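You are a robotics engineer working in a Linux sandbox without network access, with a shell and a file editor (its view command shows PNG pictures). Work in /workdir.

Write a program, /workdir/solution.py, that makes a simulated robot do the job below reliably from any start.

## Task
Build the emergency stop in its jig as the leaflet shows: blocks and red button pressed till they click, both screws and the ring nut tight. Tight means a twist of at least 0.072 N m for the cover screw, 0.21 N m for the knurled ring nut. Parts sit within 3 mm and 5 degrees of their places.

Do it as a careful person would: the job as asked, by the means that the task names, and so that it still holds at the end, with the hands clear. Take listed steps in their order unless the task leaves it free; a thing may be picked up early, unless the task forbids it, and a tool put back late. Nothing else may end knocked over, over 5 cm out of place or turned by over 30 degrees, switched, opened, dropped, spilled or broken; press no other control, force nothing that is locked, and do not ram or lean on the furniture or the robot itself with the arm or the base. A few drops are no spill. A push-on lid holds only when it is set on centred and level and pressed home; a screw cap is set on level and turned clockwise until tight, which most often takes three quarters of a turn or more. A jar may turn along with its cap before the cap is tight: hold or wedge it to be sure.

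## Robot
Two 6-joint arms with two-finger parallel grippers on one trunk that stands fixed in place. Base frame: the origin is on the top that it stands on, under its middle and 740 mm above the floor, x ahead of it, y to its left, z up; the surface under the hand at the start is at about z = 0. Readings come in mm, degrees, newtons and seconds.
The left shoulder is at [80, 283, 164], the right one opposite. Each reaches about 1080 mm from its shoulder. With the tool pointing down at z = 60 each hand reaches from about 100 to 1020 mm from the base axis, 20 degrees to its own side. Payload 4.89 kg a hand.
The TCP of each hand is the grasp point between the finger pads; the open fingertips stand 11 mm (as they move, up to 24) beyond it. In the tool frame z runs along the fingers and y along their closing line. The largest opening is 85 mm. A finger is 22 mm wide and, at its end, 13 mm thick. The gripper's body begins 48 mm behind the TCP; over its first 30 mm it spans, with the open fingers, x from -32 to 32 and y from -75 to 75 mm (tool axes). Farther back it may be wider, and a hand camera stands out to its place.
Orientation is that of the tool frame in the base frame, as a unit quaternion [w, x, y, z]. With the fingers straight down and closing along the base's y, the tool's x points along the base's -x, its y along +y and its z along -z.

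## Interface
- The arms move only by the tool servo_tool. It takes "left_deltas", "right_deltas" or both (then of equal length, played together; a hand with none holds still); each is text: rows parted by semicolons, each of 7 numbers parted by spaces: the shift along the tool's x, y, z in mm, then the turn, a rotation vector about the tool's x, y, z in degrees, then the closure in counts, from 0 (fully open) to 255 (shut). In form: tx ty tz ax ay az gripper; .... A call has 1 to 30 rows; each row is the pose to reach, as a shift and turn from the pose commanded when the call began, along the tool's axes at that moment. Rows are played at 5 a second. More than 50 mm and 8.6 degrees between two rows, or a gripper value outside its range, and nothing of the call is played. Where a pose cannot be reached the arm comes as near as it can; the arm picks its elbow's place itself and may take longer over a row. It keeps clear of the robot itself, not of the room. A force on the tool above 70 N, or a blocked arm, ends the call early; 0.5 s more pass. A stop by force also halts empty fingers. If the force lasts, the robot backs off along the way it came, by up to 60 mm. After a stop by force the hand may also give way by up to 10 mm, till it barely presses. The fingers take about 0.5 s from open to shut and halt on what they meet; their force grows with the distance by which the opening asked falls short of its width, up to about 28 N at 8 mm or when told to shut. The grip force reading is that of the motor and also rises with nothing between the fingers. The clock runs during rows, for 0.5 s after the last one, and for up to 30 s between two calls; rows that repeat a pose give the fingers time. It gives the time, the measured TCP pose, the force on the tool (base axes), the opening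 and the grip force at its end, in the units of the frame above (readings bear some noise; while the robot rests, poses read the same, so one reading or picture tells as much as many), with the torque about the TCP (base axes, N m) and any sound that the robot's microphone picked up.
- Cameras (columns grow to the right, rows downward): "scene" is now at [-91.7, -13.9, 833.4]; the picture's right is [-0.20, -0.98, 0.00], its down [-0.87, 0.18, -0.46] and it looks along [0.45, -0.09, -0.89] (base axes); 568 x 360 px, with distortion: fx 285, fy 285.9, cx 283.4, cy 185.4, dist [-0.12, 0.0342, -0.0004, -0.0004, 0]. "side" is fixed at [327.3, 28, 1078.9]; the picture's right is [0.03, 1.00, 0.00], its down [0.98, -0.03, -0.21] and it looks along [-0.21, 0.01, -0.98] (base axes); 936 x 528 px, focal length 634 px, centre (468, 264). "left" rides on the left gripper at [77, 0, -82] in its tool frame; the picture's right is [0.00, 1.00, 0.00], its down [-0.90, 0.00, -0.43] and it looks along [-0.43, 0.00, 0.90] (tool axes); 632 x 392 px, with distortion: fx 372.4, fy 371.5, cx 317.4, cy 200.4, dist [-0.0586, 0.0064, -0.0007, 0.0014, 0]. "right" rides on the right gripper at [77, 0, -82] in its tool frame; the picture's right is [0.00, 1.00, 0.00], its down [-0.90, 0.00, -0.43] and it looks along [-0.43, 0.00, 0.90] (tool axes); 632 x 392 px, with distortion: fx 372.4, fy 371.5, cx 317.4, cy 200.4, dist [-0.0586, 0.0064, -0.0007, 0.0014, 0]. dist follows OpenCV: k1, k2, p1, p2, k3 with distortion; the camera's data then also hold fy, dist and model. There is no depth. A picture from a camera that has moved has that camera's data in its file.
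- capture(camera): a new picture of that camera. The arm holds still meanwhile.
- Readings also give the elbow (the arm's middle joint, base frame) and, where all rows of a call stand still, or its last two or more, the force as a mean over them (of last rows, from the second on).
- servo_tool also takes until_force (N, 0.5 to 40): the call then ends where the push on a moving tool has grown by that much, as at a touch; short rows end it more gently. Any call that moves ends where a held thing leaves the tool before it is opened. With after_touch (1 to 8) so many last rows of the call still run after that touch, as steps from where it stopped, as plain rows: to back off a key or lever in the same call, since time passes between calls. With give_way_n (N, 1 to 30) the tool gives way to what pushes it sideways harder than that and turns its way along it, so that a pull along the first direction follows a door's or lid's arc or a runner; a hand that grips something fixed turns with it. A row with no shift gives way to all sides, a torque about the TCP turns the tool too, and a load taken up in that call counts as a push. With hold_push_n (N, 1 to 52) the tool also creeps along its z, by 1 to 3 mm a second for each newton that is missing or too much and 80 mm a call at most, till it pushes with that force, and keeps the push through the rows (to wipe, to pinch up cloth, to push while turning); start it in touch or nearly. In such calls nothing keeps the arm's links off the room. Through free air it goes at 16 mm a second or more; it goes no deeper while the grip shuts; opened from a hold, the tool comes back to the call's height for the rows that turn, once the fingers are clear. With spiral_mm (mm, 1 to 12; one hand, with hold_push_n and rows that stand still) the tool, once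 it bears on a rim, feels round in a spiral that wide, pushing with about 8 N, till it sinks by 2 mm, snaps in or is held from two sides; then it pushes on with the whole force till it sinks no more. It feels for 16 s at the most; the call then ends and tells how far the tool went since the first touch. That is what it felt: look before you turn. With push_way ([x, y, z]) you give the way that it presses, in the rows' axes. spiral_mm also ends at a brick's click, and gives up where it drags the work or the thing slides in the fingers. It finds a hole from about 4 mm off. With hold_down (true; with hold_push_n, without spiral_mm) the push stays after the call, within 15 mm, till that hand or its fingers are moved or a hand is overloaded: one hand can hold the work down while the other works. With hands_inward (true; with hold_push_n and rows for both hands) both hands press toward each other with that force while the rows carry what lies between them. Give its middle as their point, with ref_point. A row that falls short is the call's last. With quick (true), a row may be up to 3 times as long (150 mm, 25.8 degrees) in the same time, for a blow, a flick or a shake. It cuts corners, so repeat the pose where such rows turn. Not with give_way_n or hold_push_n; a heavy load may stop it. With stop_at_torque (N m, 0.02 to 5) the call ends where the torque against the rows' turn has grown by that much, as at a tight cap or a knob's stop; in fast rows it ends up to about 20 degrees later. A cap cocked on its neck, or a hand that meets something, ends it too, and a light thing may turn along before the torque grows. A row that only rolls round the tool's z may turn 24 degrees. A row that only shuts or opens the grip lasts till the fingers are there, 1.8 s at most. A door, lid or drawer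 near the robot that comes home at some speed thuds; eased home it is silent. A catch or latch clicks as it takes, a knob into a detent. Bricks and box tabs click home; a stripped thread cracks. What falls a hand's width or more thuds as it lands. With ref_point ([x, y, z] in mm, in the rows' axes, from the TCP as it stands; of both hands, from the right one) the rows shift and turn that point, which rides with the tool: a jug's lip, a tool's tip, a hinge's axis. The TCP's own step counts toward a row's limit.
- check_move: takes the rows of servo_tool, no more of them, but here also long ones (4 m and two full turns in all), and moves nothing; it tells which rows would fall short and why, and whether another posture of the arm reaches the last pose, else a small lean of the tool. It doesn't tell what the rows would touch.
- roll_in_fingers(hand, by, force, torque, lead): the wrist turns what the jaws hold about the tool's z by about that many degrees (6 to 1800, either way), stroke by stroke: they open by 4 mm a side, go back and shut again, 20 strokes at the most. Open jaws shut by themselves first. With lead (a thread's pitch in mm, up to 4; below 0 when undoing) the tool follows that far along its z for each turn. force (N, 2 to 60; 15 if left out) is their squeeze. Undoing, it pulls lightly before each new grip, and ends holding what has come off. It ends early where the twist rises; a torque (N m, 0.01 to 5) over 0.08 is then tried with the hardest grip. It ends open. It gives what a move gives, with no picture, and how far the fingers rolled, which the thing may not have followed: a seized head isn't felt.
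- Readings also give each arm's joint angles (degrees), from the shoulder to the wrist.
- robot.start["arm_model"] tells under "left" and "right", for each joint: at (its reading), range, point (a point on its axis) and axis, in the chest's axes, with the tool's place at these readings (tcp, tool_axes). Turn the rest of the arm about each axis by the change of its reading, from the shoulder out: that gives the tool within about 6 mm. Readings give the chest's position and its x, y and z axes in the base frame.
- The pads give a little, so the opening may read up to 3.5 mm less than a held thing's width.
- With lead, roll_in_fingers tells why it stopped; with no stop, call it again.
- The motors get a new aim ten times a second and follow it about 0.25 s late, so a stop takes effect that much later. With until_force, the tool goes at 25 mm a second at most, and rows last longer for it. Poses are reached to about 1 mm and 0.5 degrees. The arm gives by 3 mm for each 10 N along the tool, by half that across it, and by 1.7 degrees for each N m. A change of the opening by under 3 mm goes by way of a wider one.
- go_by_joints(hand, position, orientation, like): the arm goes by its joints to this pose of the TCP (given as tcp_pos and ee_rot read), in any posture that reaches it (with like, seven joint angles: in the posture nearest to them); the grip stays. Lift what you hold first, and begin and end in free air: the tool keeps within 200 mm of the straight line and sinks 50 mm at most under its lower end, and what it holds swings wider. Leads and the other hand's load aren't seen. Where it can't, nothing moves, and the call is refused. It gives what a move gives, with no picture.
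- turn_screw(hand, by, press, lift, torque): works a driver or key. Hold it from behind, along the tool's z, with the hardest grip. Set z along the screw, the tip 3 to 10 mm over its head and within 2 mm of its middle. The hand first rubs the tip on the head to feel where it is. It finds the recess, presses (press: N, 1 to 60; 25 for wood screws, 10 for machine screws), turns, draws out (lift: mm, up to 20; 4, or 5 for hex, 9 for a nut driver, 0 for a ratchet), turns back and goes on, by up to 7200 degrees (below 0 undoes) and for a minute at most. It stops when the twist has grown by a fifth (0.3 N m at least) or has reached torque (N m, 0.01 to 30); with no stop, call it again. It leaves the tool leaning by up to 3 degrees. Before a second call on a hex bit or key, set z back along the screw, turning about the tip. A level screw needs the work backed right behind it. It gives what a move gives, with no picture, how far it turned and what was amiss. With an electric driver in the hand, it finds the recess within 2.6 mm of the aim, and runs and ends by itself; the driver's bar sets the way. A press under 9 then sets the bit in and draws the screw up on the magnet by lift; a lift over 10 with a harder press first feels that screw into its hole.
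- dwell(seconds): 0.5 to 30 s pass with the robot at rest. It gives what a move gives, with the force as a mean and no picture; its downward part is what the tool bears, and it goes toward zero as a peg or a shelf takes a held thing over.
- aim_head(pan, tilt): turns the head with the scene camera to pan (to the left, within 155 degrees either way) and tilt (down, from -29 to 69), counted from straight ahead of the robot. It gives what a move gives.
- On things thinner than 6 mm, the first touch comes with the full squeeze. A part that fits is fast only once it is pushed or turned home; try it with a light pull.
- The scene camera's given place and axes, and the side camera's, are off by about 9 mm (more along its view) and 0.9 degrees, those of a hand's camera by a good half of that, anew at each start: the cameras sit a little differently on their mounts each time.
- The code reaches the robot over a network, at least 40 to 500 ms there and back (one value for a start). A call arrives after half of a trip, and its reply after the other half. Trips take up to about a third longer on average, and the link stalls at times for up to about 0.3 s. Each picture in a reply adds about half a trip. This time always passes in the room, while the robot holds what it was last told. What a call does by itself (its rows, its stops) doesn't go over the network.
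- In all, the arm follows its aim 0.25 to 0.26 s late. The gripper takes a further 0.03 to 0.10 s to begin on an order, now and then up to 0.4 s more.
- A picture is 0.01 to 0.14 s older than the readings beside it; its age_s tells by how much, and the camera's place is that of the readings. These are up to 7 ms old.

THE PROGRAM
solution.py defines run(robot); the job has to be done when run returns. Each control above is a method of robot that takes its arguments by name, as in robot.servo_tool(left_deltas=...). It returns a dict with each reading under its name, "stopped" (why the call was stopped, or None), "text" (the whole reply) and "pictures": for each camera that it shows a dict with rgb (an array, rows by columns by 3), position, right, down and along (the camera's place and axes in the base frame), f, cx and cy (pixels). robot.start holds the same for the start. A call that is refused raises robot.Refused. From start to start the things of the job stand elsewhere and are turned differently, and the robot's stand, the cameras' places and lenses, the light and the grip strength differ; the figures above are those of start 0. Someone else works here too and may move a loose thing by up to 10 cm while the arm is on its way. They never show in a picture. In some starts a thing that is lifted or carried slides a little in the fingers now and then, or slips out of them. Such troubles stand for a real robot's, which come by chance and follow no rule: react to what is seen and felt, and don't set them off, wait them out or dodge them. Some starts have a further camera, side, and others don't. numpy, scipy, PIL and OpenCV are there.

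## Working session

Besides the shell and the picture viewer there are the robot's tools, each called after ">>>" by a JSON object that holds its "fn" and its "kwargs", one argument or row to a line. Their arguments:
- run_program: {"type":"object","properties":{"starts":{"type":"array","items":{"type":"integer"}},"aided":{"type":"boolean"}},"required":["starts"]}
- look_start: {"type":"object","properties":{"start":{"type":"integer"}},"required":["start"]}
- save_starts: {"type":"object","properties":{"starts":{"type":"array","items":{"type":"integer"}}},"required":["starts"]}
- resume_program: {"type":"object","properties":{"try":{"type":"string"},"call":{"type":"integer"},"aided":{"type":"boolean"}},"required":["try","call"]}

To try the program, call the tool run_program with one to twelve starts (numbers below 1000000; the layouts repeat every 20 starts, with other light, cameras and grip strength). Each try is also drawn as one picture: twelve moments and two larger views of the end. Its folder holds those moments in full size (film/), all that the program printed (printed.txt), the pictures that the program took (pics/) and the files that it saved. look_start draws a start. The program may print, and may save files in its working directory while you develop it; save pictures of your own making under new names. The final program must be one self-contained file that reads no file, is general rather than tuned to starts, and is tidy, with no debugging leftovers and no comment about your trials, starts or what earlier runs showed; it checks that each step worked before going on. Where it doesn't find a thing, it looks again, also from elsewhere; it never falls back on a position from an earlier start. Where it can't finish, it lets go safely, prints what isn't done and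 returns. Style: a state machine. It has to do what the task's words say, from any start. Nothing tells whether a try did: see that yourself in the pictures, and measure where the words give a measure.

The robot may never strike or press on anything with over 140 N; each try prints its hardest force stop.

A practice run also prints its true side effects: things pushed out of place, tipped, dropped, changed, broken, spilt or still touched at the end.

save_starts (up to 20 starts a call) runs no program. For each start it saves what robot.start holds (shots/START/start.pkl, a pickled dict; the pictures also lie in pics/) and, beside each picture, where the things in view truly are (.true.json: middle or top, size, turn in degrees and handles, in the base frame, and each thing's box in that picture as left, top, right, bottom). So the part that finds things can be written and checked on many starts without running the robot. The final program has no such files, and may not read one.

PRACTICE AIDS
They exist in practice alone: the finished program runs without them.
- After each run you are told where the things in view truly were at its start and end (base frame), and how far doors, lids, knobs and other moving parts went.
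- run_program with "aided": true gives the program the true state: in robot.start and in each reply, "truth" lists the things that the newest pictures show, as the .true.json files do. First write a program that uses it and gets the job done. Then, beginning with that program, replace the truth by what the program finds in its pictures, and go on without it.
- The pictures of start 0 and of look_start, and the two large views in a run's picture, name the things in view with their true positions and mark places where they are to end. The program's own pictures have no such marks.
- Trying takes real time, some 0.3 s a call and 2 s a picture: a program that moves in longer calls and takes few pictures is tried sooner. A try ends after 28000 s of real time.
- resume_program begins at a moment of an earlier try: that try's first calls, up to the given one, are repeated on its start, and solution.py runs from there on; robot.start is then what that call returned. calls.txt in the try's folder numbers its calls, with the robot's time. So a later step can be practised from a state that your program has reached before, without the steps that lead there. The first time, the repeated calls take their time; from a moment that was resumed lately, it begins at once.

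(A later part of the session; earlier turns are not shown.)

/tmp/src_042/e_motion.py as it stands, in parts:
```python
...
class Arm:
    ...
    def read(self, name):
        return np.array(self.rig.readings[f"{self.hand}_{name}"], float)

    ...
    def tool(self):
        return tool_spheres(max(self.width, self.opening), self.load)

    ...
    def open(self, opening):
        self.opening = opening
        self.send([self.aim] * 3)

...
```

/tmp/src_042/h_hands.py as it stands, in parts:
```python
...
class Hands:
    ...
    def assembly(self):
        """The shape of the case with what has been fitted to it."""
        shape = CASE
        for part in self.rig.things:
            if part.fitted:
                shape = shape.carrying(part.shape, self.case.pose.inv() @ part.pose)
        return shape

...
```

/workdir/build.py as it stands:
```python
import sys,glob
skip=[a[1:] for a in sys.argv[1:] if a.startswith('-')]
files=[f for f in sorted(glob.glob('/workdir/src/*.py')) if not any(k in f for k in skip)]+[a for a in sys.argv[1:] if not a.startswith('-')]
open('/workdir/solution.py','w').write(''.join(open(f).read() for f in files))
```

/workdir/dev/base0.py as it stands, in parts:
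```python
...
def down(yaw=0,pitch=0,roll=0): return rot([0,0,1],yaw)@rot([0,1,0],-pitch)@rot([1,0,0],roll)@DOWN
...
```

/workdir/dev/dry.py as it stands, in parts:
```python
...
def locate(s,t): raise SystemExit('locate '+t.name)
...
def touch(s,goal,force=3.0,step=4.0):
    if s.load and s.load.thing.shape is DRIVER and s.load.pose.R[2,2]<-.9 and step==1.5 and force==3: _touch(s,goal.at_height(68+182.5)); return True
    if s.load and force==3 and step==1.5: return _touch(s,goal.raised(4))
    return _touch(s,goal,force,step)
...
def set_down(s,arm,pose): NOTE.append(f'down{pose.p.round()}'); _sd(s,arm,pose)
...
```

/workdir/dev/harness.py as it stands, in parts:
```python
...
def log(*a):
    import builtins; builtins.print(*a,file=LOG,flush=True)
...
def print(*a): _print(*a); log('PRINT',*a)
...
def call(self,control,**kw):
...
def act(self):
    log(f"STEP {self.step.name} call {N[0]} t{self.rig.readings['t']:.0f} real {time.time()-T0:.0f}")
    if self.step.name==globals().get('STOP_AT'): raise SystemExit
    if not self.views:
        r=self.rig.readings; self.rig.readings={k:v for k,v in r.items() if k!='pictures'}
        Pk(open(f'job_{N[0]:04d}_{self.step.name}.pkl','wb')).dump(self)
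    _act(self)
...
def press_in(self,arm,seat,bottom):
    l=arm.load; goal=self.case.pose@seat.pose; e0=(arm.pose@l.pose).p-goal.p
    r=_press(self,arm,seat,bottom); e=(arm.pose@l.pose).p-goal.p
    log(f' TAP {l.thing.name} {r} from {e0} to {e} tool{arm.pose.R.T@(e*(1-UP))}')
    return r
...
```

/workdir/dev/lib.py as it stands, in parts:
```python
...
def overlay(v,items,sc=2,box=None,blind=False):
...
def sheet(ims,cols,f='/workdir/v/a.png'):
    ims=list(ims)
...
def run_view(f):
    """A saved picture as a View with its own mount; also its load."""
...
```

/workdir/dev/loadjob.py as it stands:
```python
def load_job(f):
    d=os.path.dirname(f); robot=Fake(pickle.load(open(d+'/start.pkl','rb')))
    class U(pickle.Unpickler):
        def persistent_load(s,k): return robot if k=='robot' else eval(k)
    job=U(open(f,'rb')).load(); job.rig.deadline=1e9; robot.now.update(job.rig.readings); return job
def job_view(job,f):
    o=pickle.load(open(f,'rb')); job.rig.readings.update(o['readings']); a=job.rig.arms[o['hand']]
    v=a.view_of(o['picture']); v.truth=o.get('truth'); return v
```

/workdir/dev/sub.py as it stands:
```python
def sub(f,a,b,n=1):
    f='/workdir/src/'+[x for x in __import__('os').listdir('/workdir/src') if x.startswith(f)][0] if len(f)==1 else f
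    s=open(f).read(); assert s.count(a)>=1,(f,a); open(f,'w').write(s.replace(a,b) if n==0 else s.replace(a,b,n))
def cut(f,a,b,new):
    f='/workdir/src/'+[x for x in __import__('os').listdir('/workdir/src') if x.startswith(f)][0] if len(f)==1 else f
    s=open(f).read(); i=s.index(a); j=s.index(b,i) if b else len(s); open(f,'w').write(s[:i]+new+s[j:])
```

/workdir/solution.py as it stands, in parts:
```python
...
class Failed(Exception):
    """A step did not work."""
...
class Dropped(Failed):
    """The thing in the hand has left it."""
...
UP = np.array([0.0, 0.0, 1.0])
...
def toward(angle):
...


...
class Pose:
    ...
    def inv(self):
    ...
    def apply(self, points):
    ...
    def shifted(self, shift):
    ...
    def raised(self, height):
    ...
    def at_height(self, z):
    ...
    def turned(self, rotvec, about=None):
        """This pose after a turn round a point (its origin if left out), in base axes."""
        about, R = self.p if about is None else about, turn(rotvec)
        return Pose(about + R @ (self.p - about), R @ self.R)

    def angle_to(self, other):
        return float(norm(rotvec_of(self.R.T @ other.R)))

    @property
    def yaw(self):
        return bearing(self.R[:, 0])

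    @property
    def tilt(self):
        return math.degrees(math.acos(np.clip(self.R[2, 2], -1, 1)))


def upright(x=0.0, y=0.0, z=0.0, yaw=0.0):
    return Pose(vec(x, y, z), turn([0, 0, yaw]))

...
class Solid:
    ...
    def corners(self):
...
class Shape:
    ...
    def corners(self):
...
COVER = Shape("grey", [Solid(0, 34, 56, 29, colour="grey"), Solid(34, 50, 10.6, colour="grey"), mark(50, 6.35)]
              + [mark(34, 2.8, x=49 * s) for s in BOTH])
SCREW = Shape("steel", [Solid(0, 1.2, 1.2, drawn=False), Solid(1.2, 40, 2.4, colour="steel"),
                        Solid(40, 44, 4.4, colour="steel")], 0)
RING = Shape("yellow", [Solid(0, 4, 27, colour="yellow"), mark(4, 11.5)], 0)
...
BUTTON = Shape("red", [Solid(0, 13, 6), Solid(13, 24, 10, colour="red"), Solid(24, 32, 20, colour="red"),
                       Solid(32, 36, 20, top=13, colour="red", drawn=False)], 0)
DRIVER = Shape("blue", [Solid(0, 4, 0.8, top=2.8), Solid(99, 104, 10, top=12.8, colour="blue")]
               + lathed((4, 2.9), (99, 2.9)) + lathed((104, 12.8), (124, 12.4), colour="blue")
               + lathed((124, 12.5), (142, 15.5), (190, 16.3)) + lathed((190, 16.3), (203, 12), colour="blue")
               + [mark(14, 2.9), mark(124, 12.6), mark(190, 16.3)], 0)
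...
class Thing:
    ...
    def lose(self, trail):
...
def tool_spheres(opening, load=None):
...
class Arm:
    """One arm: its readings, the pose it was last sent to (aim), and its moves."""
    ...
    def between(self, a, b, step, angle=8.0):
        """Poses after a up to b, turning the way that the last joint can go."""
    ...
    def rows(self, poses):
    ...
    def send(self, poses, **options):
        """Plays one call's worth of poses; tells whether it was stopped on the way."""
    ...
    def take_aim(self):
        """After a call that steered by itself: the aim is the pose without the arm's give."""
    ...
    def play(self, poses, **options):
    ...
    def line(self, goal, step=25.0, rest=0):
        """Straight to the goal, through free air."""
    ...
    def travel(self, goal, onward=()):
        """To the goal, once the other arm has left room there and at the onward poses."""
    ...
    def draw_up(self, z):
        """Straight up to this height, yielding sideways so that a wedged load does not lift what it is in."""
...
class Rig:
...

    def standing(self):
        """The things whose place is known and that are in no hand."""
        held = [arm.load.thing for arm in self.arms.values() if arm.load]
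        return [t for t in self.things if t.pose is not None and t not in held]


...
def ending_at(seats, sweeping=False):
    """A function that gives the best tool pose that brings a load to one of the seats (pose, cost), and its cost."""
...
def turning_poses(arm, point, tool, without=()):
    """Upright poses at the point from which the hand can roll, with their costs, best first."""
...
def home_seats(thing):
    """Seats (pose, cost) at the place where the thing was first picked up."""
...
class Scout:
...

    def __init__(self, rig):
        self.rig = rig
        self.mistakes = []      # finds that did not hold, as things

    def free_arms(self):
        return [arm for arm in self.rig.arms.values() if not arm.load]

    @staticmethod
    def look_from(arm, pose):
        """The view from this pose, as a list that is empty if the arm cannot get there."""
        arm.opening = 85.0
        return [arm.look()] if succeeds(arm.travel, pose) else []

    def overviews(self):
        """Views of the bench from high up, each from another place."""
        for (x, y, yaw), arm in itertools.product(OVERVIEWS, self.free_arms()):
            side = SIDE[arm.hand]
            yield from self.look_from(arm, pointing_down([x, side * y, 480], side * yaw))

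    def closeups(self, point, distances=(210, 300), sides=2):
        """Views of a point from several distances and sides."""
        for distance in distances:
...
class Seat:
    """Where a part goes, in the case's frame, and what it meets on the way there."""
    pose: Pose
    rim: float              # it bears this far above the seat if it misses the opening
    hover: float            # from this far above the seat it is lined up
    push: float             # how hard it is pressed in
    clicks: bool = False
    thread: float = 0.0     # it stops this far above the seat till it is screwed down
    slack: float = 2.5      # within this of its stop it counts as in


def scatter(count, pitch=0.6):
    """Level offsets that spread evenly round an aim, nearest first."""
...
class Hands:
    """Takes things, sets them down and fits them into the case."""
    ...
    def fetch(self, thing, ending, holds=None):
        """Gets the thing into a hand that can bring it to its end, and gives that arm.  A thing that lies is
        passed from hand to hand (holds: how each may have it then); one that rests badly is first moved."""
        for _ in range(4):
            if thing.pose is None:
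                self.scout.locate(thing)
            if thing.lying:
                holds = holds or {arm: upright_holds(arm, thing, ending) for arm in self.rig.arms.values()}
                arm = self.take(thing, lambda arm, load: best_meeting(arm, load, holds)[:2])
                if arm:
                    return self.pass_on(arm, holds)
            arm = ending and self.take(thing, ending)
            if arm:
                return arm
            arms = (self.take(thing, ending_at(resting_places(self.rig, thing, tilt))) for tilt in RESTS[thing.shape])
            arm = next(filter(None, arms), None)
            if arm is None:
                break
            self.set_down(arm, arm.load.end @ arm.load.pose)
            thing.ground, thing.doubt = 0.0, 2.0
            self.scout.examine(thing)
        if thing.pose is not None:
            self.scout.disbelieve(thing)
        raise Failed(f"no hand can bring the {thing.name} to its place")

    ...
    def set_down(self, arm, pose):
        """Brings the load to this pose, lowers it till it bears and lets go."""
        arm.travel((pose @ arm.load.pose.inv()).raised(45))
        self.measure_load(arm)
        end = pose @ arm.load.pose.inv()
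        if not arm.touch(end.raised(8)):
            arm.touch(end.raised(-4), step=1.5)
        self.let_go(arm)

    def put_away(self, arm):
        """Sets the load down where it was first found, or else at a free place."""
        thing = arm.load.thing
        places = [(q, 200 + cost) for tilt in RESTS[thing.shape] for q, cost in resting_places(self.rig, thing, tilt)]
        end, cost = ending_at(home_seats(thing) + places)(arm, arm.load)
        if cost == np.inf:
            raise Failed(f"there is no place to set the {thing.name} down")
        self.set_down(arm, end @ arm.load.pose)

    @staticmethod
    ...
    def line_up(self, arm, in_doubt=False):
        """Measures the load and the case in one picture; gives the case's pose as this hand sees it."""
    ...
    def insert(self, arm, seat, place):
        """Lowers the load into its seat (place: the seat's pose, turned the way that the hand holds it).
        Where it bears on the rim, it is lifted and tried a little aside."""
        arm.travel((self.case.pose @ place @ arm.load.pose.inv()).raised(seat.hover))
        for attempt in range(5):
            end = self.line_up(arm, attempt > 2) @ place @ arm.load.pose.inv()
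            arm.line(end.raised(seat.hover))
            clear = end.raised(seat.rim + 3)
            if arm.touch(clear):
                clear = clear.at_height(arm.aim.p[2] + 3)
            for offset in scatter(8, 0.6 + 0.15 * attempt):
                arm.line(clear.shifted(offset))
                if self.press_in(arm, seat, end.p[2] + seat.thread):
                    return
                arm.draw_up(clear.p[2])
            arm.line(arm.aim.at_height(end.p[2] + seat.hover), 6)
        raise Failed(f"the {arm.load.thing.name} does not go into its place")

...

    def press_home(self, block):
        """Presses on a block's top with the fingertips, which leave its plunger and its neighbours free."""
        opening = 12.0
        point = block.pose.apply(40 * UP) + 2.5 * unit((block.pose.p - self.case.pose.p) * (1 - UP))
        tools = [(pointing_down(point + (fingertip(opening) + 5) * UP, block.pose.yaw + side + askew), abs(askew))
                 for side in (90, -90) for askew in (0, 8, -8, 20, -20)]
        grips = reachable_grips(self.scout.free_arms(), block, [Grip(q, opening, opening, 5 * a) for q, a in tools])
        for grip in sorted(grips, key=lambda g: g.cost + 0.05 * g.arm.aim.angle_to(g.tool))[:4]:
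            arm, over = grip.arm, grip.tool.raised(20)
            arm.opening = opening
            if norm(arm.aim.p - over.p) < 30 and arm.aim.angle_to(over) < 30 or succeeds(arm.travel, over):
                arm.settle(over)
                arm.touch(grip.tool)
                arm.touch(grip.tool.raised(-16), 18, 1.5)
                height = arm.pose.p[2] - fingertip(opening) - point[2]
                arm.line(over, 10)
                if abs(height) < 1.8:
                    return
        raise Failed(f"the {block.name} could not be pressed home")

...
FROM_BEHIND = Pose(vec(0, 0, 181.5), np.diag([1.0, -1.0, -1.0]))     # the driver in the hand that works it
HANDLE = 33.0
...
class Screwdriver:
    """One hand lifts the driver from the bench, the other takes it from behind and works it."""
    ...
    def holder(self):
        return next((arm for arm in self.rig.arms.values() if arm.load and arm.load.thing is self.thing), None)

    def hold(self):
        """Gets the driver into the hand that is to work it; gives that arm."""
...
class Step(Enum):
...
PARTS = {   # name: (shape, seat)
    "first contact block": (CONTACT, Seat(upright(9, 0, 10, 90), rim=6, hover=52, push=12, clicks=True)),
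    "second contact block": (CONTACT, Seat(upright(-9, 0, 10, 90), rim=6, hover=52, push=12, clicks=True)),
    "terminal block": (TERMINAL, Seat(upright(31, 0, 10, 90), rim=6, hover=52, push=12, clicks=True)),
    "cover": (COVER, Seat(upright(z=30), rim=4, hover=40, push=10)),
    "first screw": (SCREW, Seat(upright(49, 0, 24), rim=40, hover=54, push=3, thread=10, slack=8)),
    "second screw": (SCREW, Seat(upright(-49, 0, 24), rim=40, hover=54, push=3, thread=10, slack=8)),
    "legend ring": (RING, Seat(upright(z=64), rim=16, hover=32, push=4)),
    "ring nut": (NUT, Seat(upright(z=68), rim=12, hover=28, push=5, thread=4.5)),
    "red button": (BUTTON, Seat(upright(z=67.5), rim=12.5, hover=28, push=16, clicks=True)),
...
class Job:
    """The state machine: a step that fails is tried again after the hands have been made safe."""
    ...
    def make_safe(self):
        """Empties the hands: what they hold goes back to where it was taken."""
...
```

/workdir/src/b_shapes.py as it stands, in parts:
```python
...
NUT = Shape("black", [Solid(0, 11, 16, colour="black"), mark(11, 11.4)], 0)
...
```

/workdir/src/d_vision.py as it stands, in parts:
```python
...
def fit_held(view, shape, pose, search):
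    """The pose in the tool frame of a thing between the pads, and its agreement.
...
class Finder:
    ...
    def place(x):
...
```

```bash
cd /workdir && export OMP_NUM_THREADS=1 OPENBLAS_NUM_THREADS=1 && cat > /tmp/t2.py <<'EOF'
exec(open('/workdir/dev/lib.py').read()); exec(open('/workdir/dev/loadjob.py').read())
ims=[]
for run,pics in (('042_start211',(51,54)),):
    d=f'/workdir/runs/{run}/'
    job=load_job(sorted(glob.glob(d+'job_*_NUT.pkl'))[0])
    for p in pics:
        v=run_view(d+f'p{p:03d}.pkl')
        load=v.load[1]
        pose,a=fit_held(v,NUT,load,True)
        print(pose.p,a)
        for items in ([],[(NUT,v.tool@pose),(job.hands.assembly(),job.case.pose)]):
            im=overlay(v,items,4)
            ims.append(im[500:1350,850:1700])
sheet(ims,2)
EOF
python3 /tmp/t2.py
```

```text
[-0.6   0.12 24.88] 0.8585537075996399
[-0.63  0.12 21.8 ] 0.835898220539093
```

View /workdir/v/a.png

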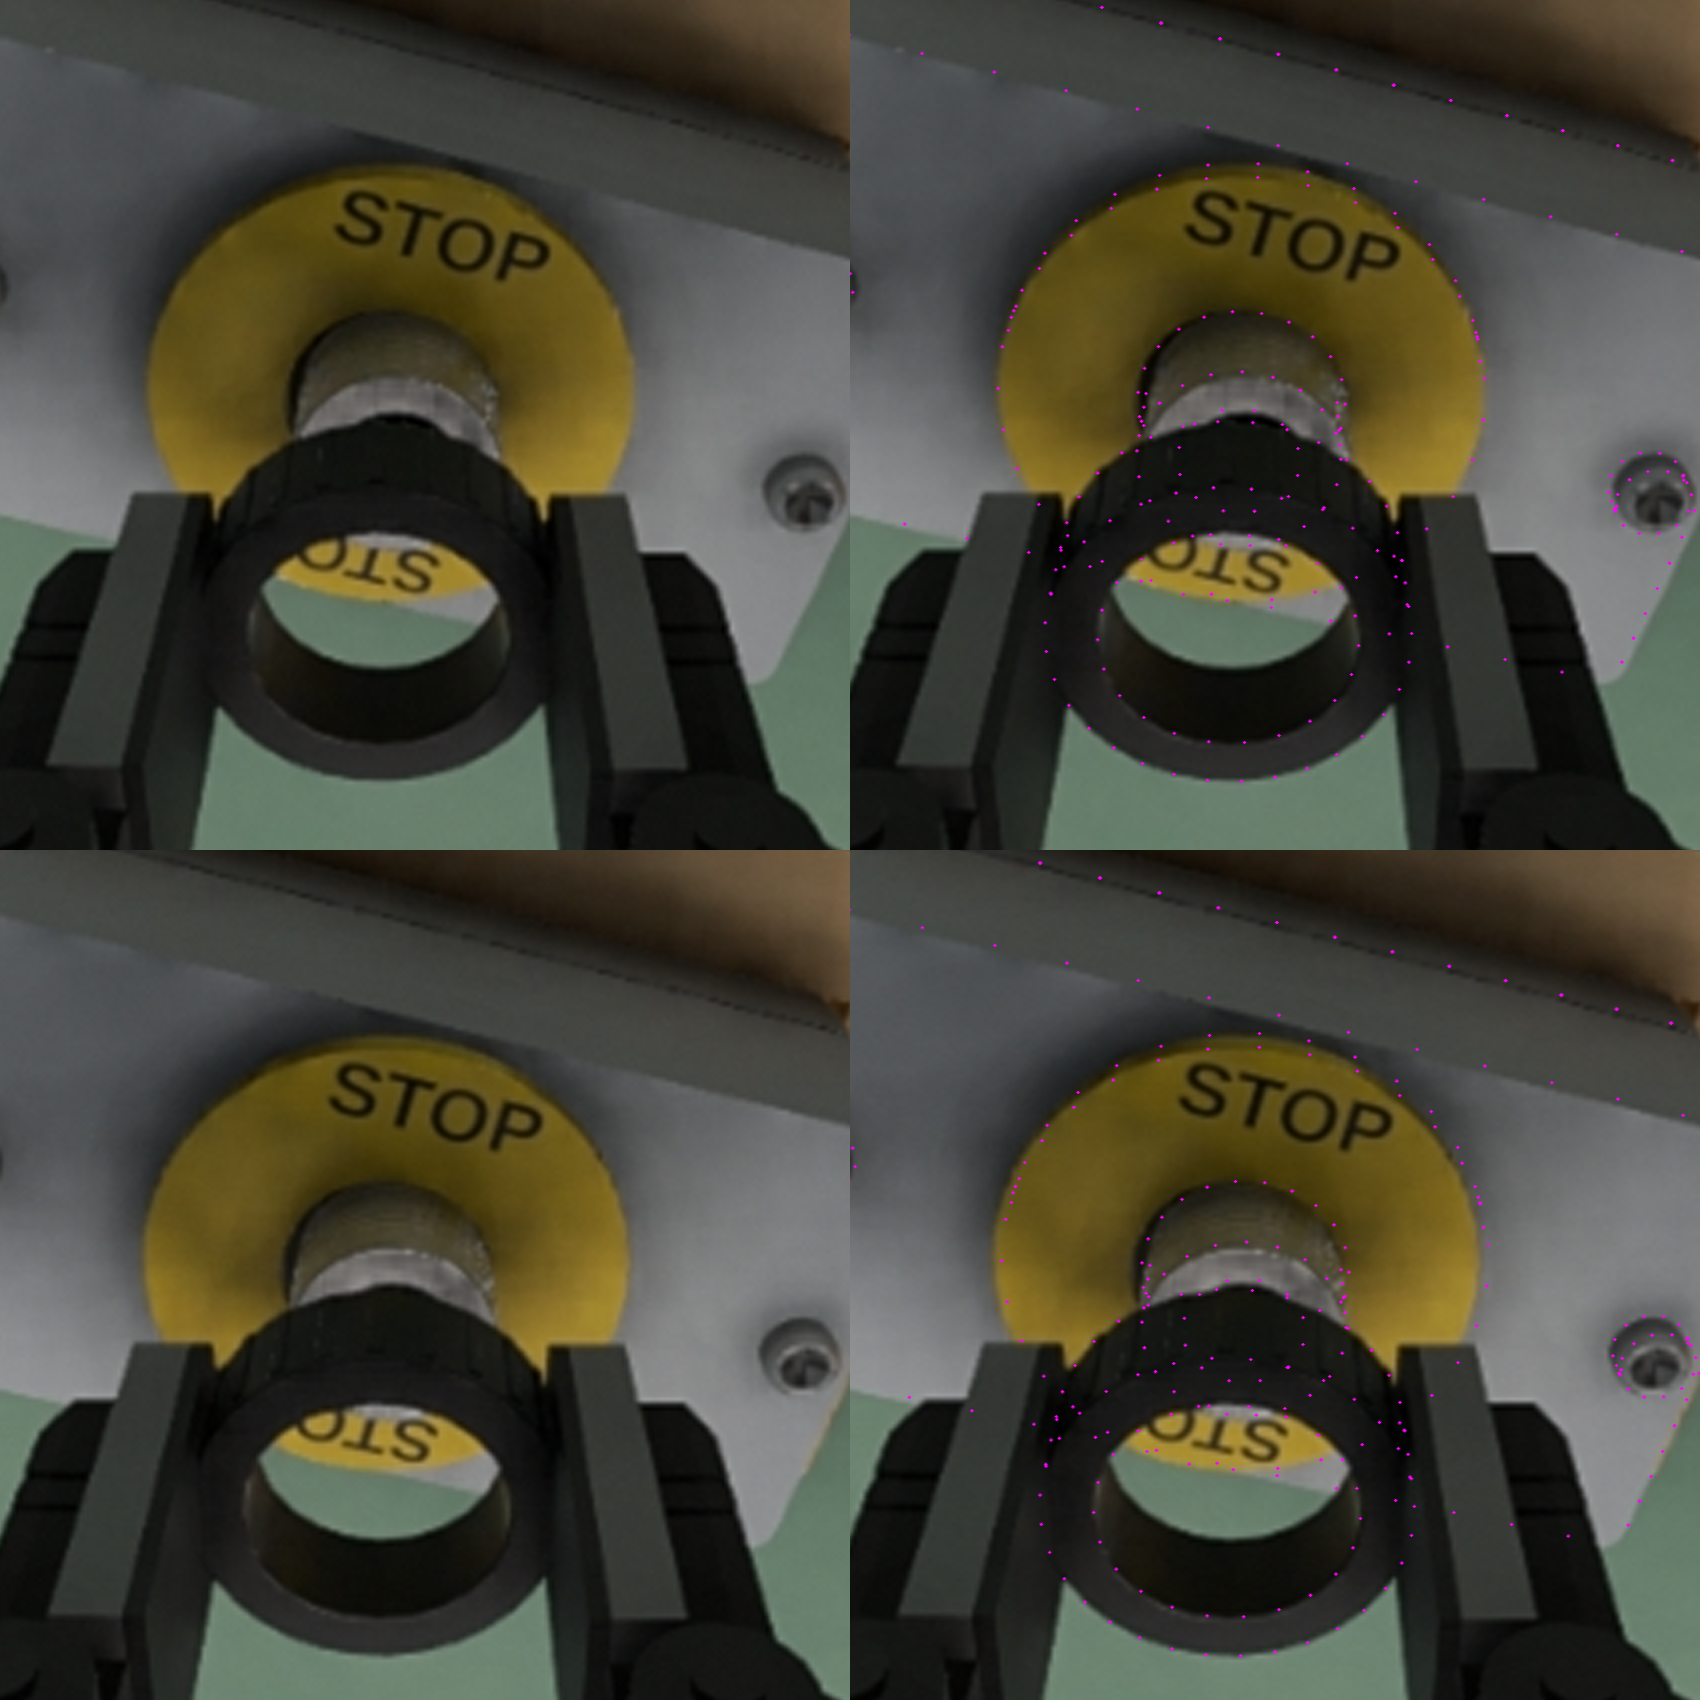

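```bash
cd /workdir && cat > /tmp/e7.py <<'EOF'
exec(open('/workdir/dev/sub.py').read())
sub('d','''    @property
    def score(self):
        return self.overlap + 0.4 * self.agreement + self.likely + 0.3 * (np.mean(self.heads or 0.5) - 0.5)

    def credible(self, shape):
        return self.score > 0.85 and self.agreement > (0.3 if shape in (DRIVER, SCREW) else 0.55)
''','''    @property
    def fit(self):
        return self.overlap + 0.4 * self.agreement + 0.3 * (np.mean(self.heads or 0.5) - 0.5)

    @property
    def score(self):
        return self.fit + self.likely

    def credible(self, shape):
        return self.fit + max(self.likely, -0.05) > 0.85 and self.agreement > (0.3 if shape in (DRIVER, SCREW) else 0.55)
''')
# put away with protruding fingertips
sub('h','''            arm.touch(end.raised(-4), step=1.5)
''','''            arm.touch(end.raised(-14), step=1.5)
''')
sub('h','''        end, cost = ending_at(home_seats(thing) + places)(arm, arm.load)
        if cost == np.inf:
            raise Failed(f"there is no place to set the {thing.name} down")
        self.set_down(arm, end @ arm.load.pose)
''','''        for lift in (0, 5, 10):     # the fingertips may stand out beyond the load
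            end, cost = ending_at([(q.raised(lift), cost) for q, cost in home_seats(thing) + places])(arm, arm.load)
            if cost < np.inf:
                return self.set_down(arm, end @ arm.load.pose)
        raise Failed(f"there is no place to set the {thing.name} down")
''')
# holder
sub('e','''    def standing(self):''','''    def holder(self, thing):
        return next((arm for arm in self.arms.values() if arm.load and arm.load.thing is thing), None)

    def standing(self):''')
sub('e','''        held = [arm.load.thing for arm in self.arms.values() if arm.load]
        return [t for t in self.things if t.pose is not None and t not in held]''','''        return [t for t in self.things if t.pose is not None and not self.holder(t)]''')
sub('i','''        return next((arm for arm in self.rig.arms.values() if arm.load and arm.load.thing is self.thing), None)''','''        return self.rig.holder(self.thing)''')
sub('h','''        for _ in range(4):
            if thing.pose is None:
                self.scout.locate(thing)
            if thing.lying:''','''        if self.rig.holder(thing):
            self.put_away(self.rig.holder(thing))
        for _ in range(4):
            if thing.pose is None:
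                self.scout.locate(thing)
            if thing.lying:''')
# sliding search
sub('h','''    slack: float = 2.5      # within this of its stop it counts as in
''','''    slack: float = 2.5      # within this of its stop it counts as in
    slides: bool = False    # it may be slid round on the rim to find the opening
''')
sub('h','''                if self.press_in(arm, seat, end.p[2] + seat.thread):
                    return
''','''                bottom = end.p[2] + seat.thread
                if self.press_in(arm, seat, bottom) or (seat.slides and k % 4 == 2 and self.slide_in(arm, seat, bottom)):
                    return
''')
sub('h','''            for offset in scatter(8, 0.6 + 0.15 * attempt):''','''            for k, offset in enumerate(scatter(8, 0.6 + 0.15 * attempt)):''')
sub('h','''    def press_home(self, block):''','''    @staticmethod
    def slide_in(arm, seat, bottom):
        """Feels round on the rim in a spiral till the load sinks; tells whether it has got down."""
        arm.send([arm.aim] * 2, hold_push_n=seat.push, spiral_mm=3, push_way=list(-arm.aim.R[2]))
        return arm.pose.p[2] - bottom < seat.slack

    def press_home(self, block):''')
sub('j','rim=16, hover=32, push=4)','rim=16, hover=32, push=4, slides=True)')
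sub('j','push=5, thread=4.5)','push=5, thread=4.5, slides=True)')
EOF
python3 /tmp/e7.py && cat > dev/droptest.py <<'EOF'

# ---- test of the recovery: the fingers open on the way
import random
DROPS=Counter(); RND=[None]
_follow=Arm.follow
def follow(self,corners):
    if self.load and DROPS[self.load.thing.name]<PLAN.get(self.load.thing.name,0) and ARMED[0]:
        poses=[q for a,b in zip(corners,corners[1:]) for q in self.between(a,b,32)]
        if len(poses)>2 and RND[0].random()<0.8:
            thing=self.load.thing; DROPS[thing.name]+=1
            k=RND[0].randrange(1,len(poses)); 
            if k>8: self.play(poses[:k-6]); poses=poses[k-6:]; k=6
            a=self.rows(poses[:k]); self.opening=self.load.width+14; b=self.rows(poses[k:k+2]); self.opening=0
            self.rig.call('servo_tool',**{self.hand+'_deltas':a+'; '+b}); self.take_aim()
            self.load=None; thing.lose(self.pose.p); log('FORCED DROP',thing.name,self.pose.p)
            raise Dropped('forced '+thing.name)
    _follow(self,corners)
Arm.follow=follow
ARMED=[True]
_insert=Hands.insert
def insert(self,arm,seat,place):
    name=arm.load.thing.name
    if seat.slides and DROPS[name]>=PLAN.get(name,0) and not DROPS['spiral'+name]:
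        DROPS['spiral'+name]=1
        arm.travel((self.case.pose @ place @ arm.load.pose.inv()).raised(seat.hover))
        for k in range(TRIALS.get(name,0)):
            end=self.line_up(arm)@place@arm.load.pose.inv(); off=(1.8+0.3*k)*toward(RND[0].random()*360)
            clear=end.raised(seat.rim+3); arm.line(clear.shifted(off)); bottom=end.p[2]+seat.thread
            if not self.press_in(arm,seat,bottom):
                t=self.rig.readings['t']; r=self.slide_in(arm,seat,bottom); log('SPIRAL',name,r,off,arm.pose.p-end.p,arm.force,round(self.rig.readings['t']-t))
            else: r=True
            if r and seat.thread and k==TRIALS[name]-1: return
            arm.draw_up(clear.p[2]); arm.line(arm.aim.at_height(end.p[2]+seat.hover),6)
    _insert(self,arm,seat,place)
Hands.insert=insert
def work(self):
    RND[0]=random.Random(int(1000*abs(self.rig.readings['left_tcp_pos'][0]))+int(self.rig.readings['pictures']['left']['rgb'].sum()))
    for name in ORDER:
        self.step=Step[name] if name!='DRIVER' else Step.TIGHTEN_FIRST_SCREW
        for k in range(6):
            try:
                if name=='DRIVER':
                    log('STEP DRIVER call',N[0])
                    heads=[seat.pose.apply(44*UP) for shape,seat in PARTS.values() if shape is SCREW]
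                    self.screwdriver=self.screwdriver or Screwdriver(self.hands,self.driver,self.case.pose.apply(heads))
                    arm=self.screwdriver.hold(); arm.travel(turning_poses(arm,self.case.pose.apply(heads[0])+FROM_BEHIND.p,tool_spheres(HANDLE))[0][0].raised(26))
                else: self.act()
                break
            except Failed as failure:
                print(f"Trouble with {name}: {failure}"); ARMED[0]=False; self.make_safe(); ARMED[0]=True
        else: print('GAVE UP',name); return
    self.step=Step.DONE
Job.work=work
EOF
cat > dev/testB.py <<'EOF'
ORDER='SURVEY CALIBRATE INVENTORY COVER RING NUT BUTTON'.split()
PLAN={'switch':0,'cover':1,'legend ring':1,'ring nut':1,'red button':1}
TRIALS={'legend ring':2,'ring nut':3}
EOF
python3 build.py dev/harness.py dev/droptest.py dev/testB.py && python3 -c "
import ast;ast.parse(open('solution.py').read())" && cat dev/dry.py | head -50
```

```text
exec(open('/workdir/dev/lib.py').read())
import builtins
NOTE=[]
def close_on(arm,tool,load):
    arm.line(tool); arm.opening=0; arm.rig.robot.hold[arm.hand]=load.width; arm.open(0); arm.load=replace(load)
    if load.before: NOTE.append(f'pass{tool.p.round()}g{hands_gap(load,load.before):.0f}')
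    return True
Hands.close_on=staticmethod(close_on)
Hands.measure_load=staticmethod(lambda arm:None)
Hands.line_up=lambda s,arm:s.case.pose
def press_in(s,arm,seat,bottom): arm.line(arm.aim.at_height(bottom)); return True
Hands.press_in=press_in
Arm.look=lambda s:None
Scout.confirm=lambda s,v,t:setattr(t,'doubt',1.0)
def examine(s,t): NOTE.append("examine"); list(s.closeups(t.middle,(230,),3)); t.doubt=1.0
Scout.examine=examine
Scout.neighbour_moved=lambda *a:False
def locate(s,t): raise SystemExit('locate '+t.name)
Scout.locate=locate
Job.check_seated=lambda *a:None
Screwdriver.effort=lambda s,a:(0,0)
def tturn(s,arm,idle): arm.line(arm.aim.turned(-140*UP)); return True
Screwdriver.turn=tturn
_touch=Arm.touch
def touch(s,goal,force=3.0,step=4.0):
    if s.load and s.load.thing.shape is DRIVER and s.load.pose.R[2,2]<-.9 and step==1.5 and force==3: _touch(s,goal.at_height(68+182.5)); return True
    if s.load and force==3 and step==1.5: return _touch(s,goal.raised(4))
    return _touch(s,goal,force,step)
Arm.touch=touch
_cg=choose_grip
def choose_grip(arms,thing,*a):
    g=_cg(arms,thing,*a); NOTE.append(f"{thing.name.replace(' ','')[:9]}:"+(f'{g.arm.hand[0]}{lean_of(g.tool):.0f}>{lean_of(g.end):.0f}w{g.width}c{g.cost:.0f}' if g else 'NONE')); return g
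_sd=Hands.set_down
def set_down(s,arm,pose): NOTE.append(f'down{pose.p.round()}'); _sd(s,arm,pose)
Hands.set_down=set_down
_su=succeeds
def succeeds(move,*a):
    try: move(*a)
    except Blocked as e: NOTE.append(f'[{e}]'); return False
    return True
class Dry(Fake):
    def __init__(s,st): super().__init__(st); s.hold={'left':0,'right':0}
    def servo_tool(s,**kw):
        super().servo_tool(**kw)
        for h in SIDE:
            if s.now[h+'_width']<1: s.now[h+'_width']=s.hold[h]
        return dict(s.now)
    def roll_in_fingers(s,**kw): return {**s.now,'fingers rolled':kw['by'] if kw['lead']<1 else 10,'stopped':None if kw['lead']<1 else 'twist'}
def setup(s,move=None):
    rig0=load_rig(s); rob=Dry(rig0.robot.start); job=Job(rob); T=list(rig0.things)
```

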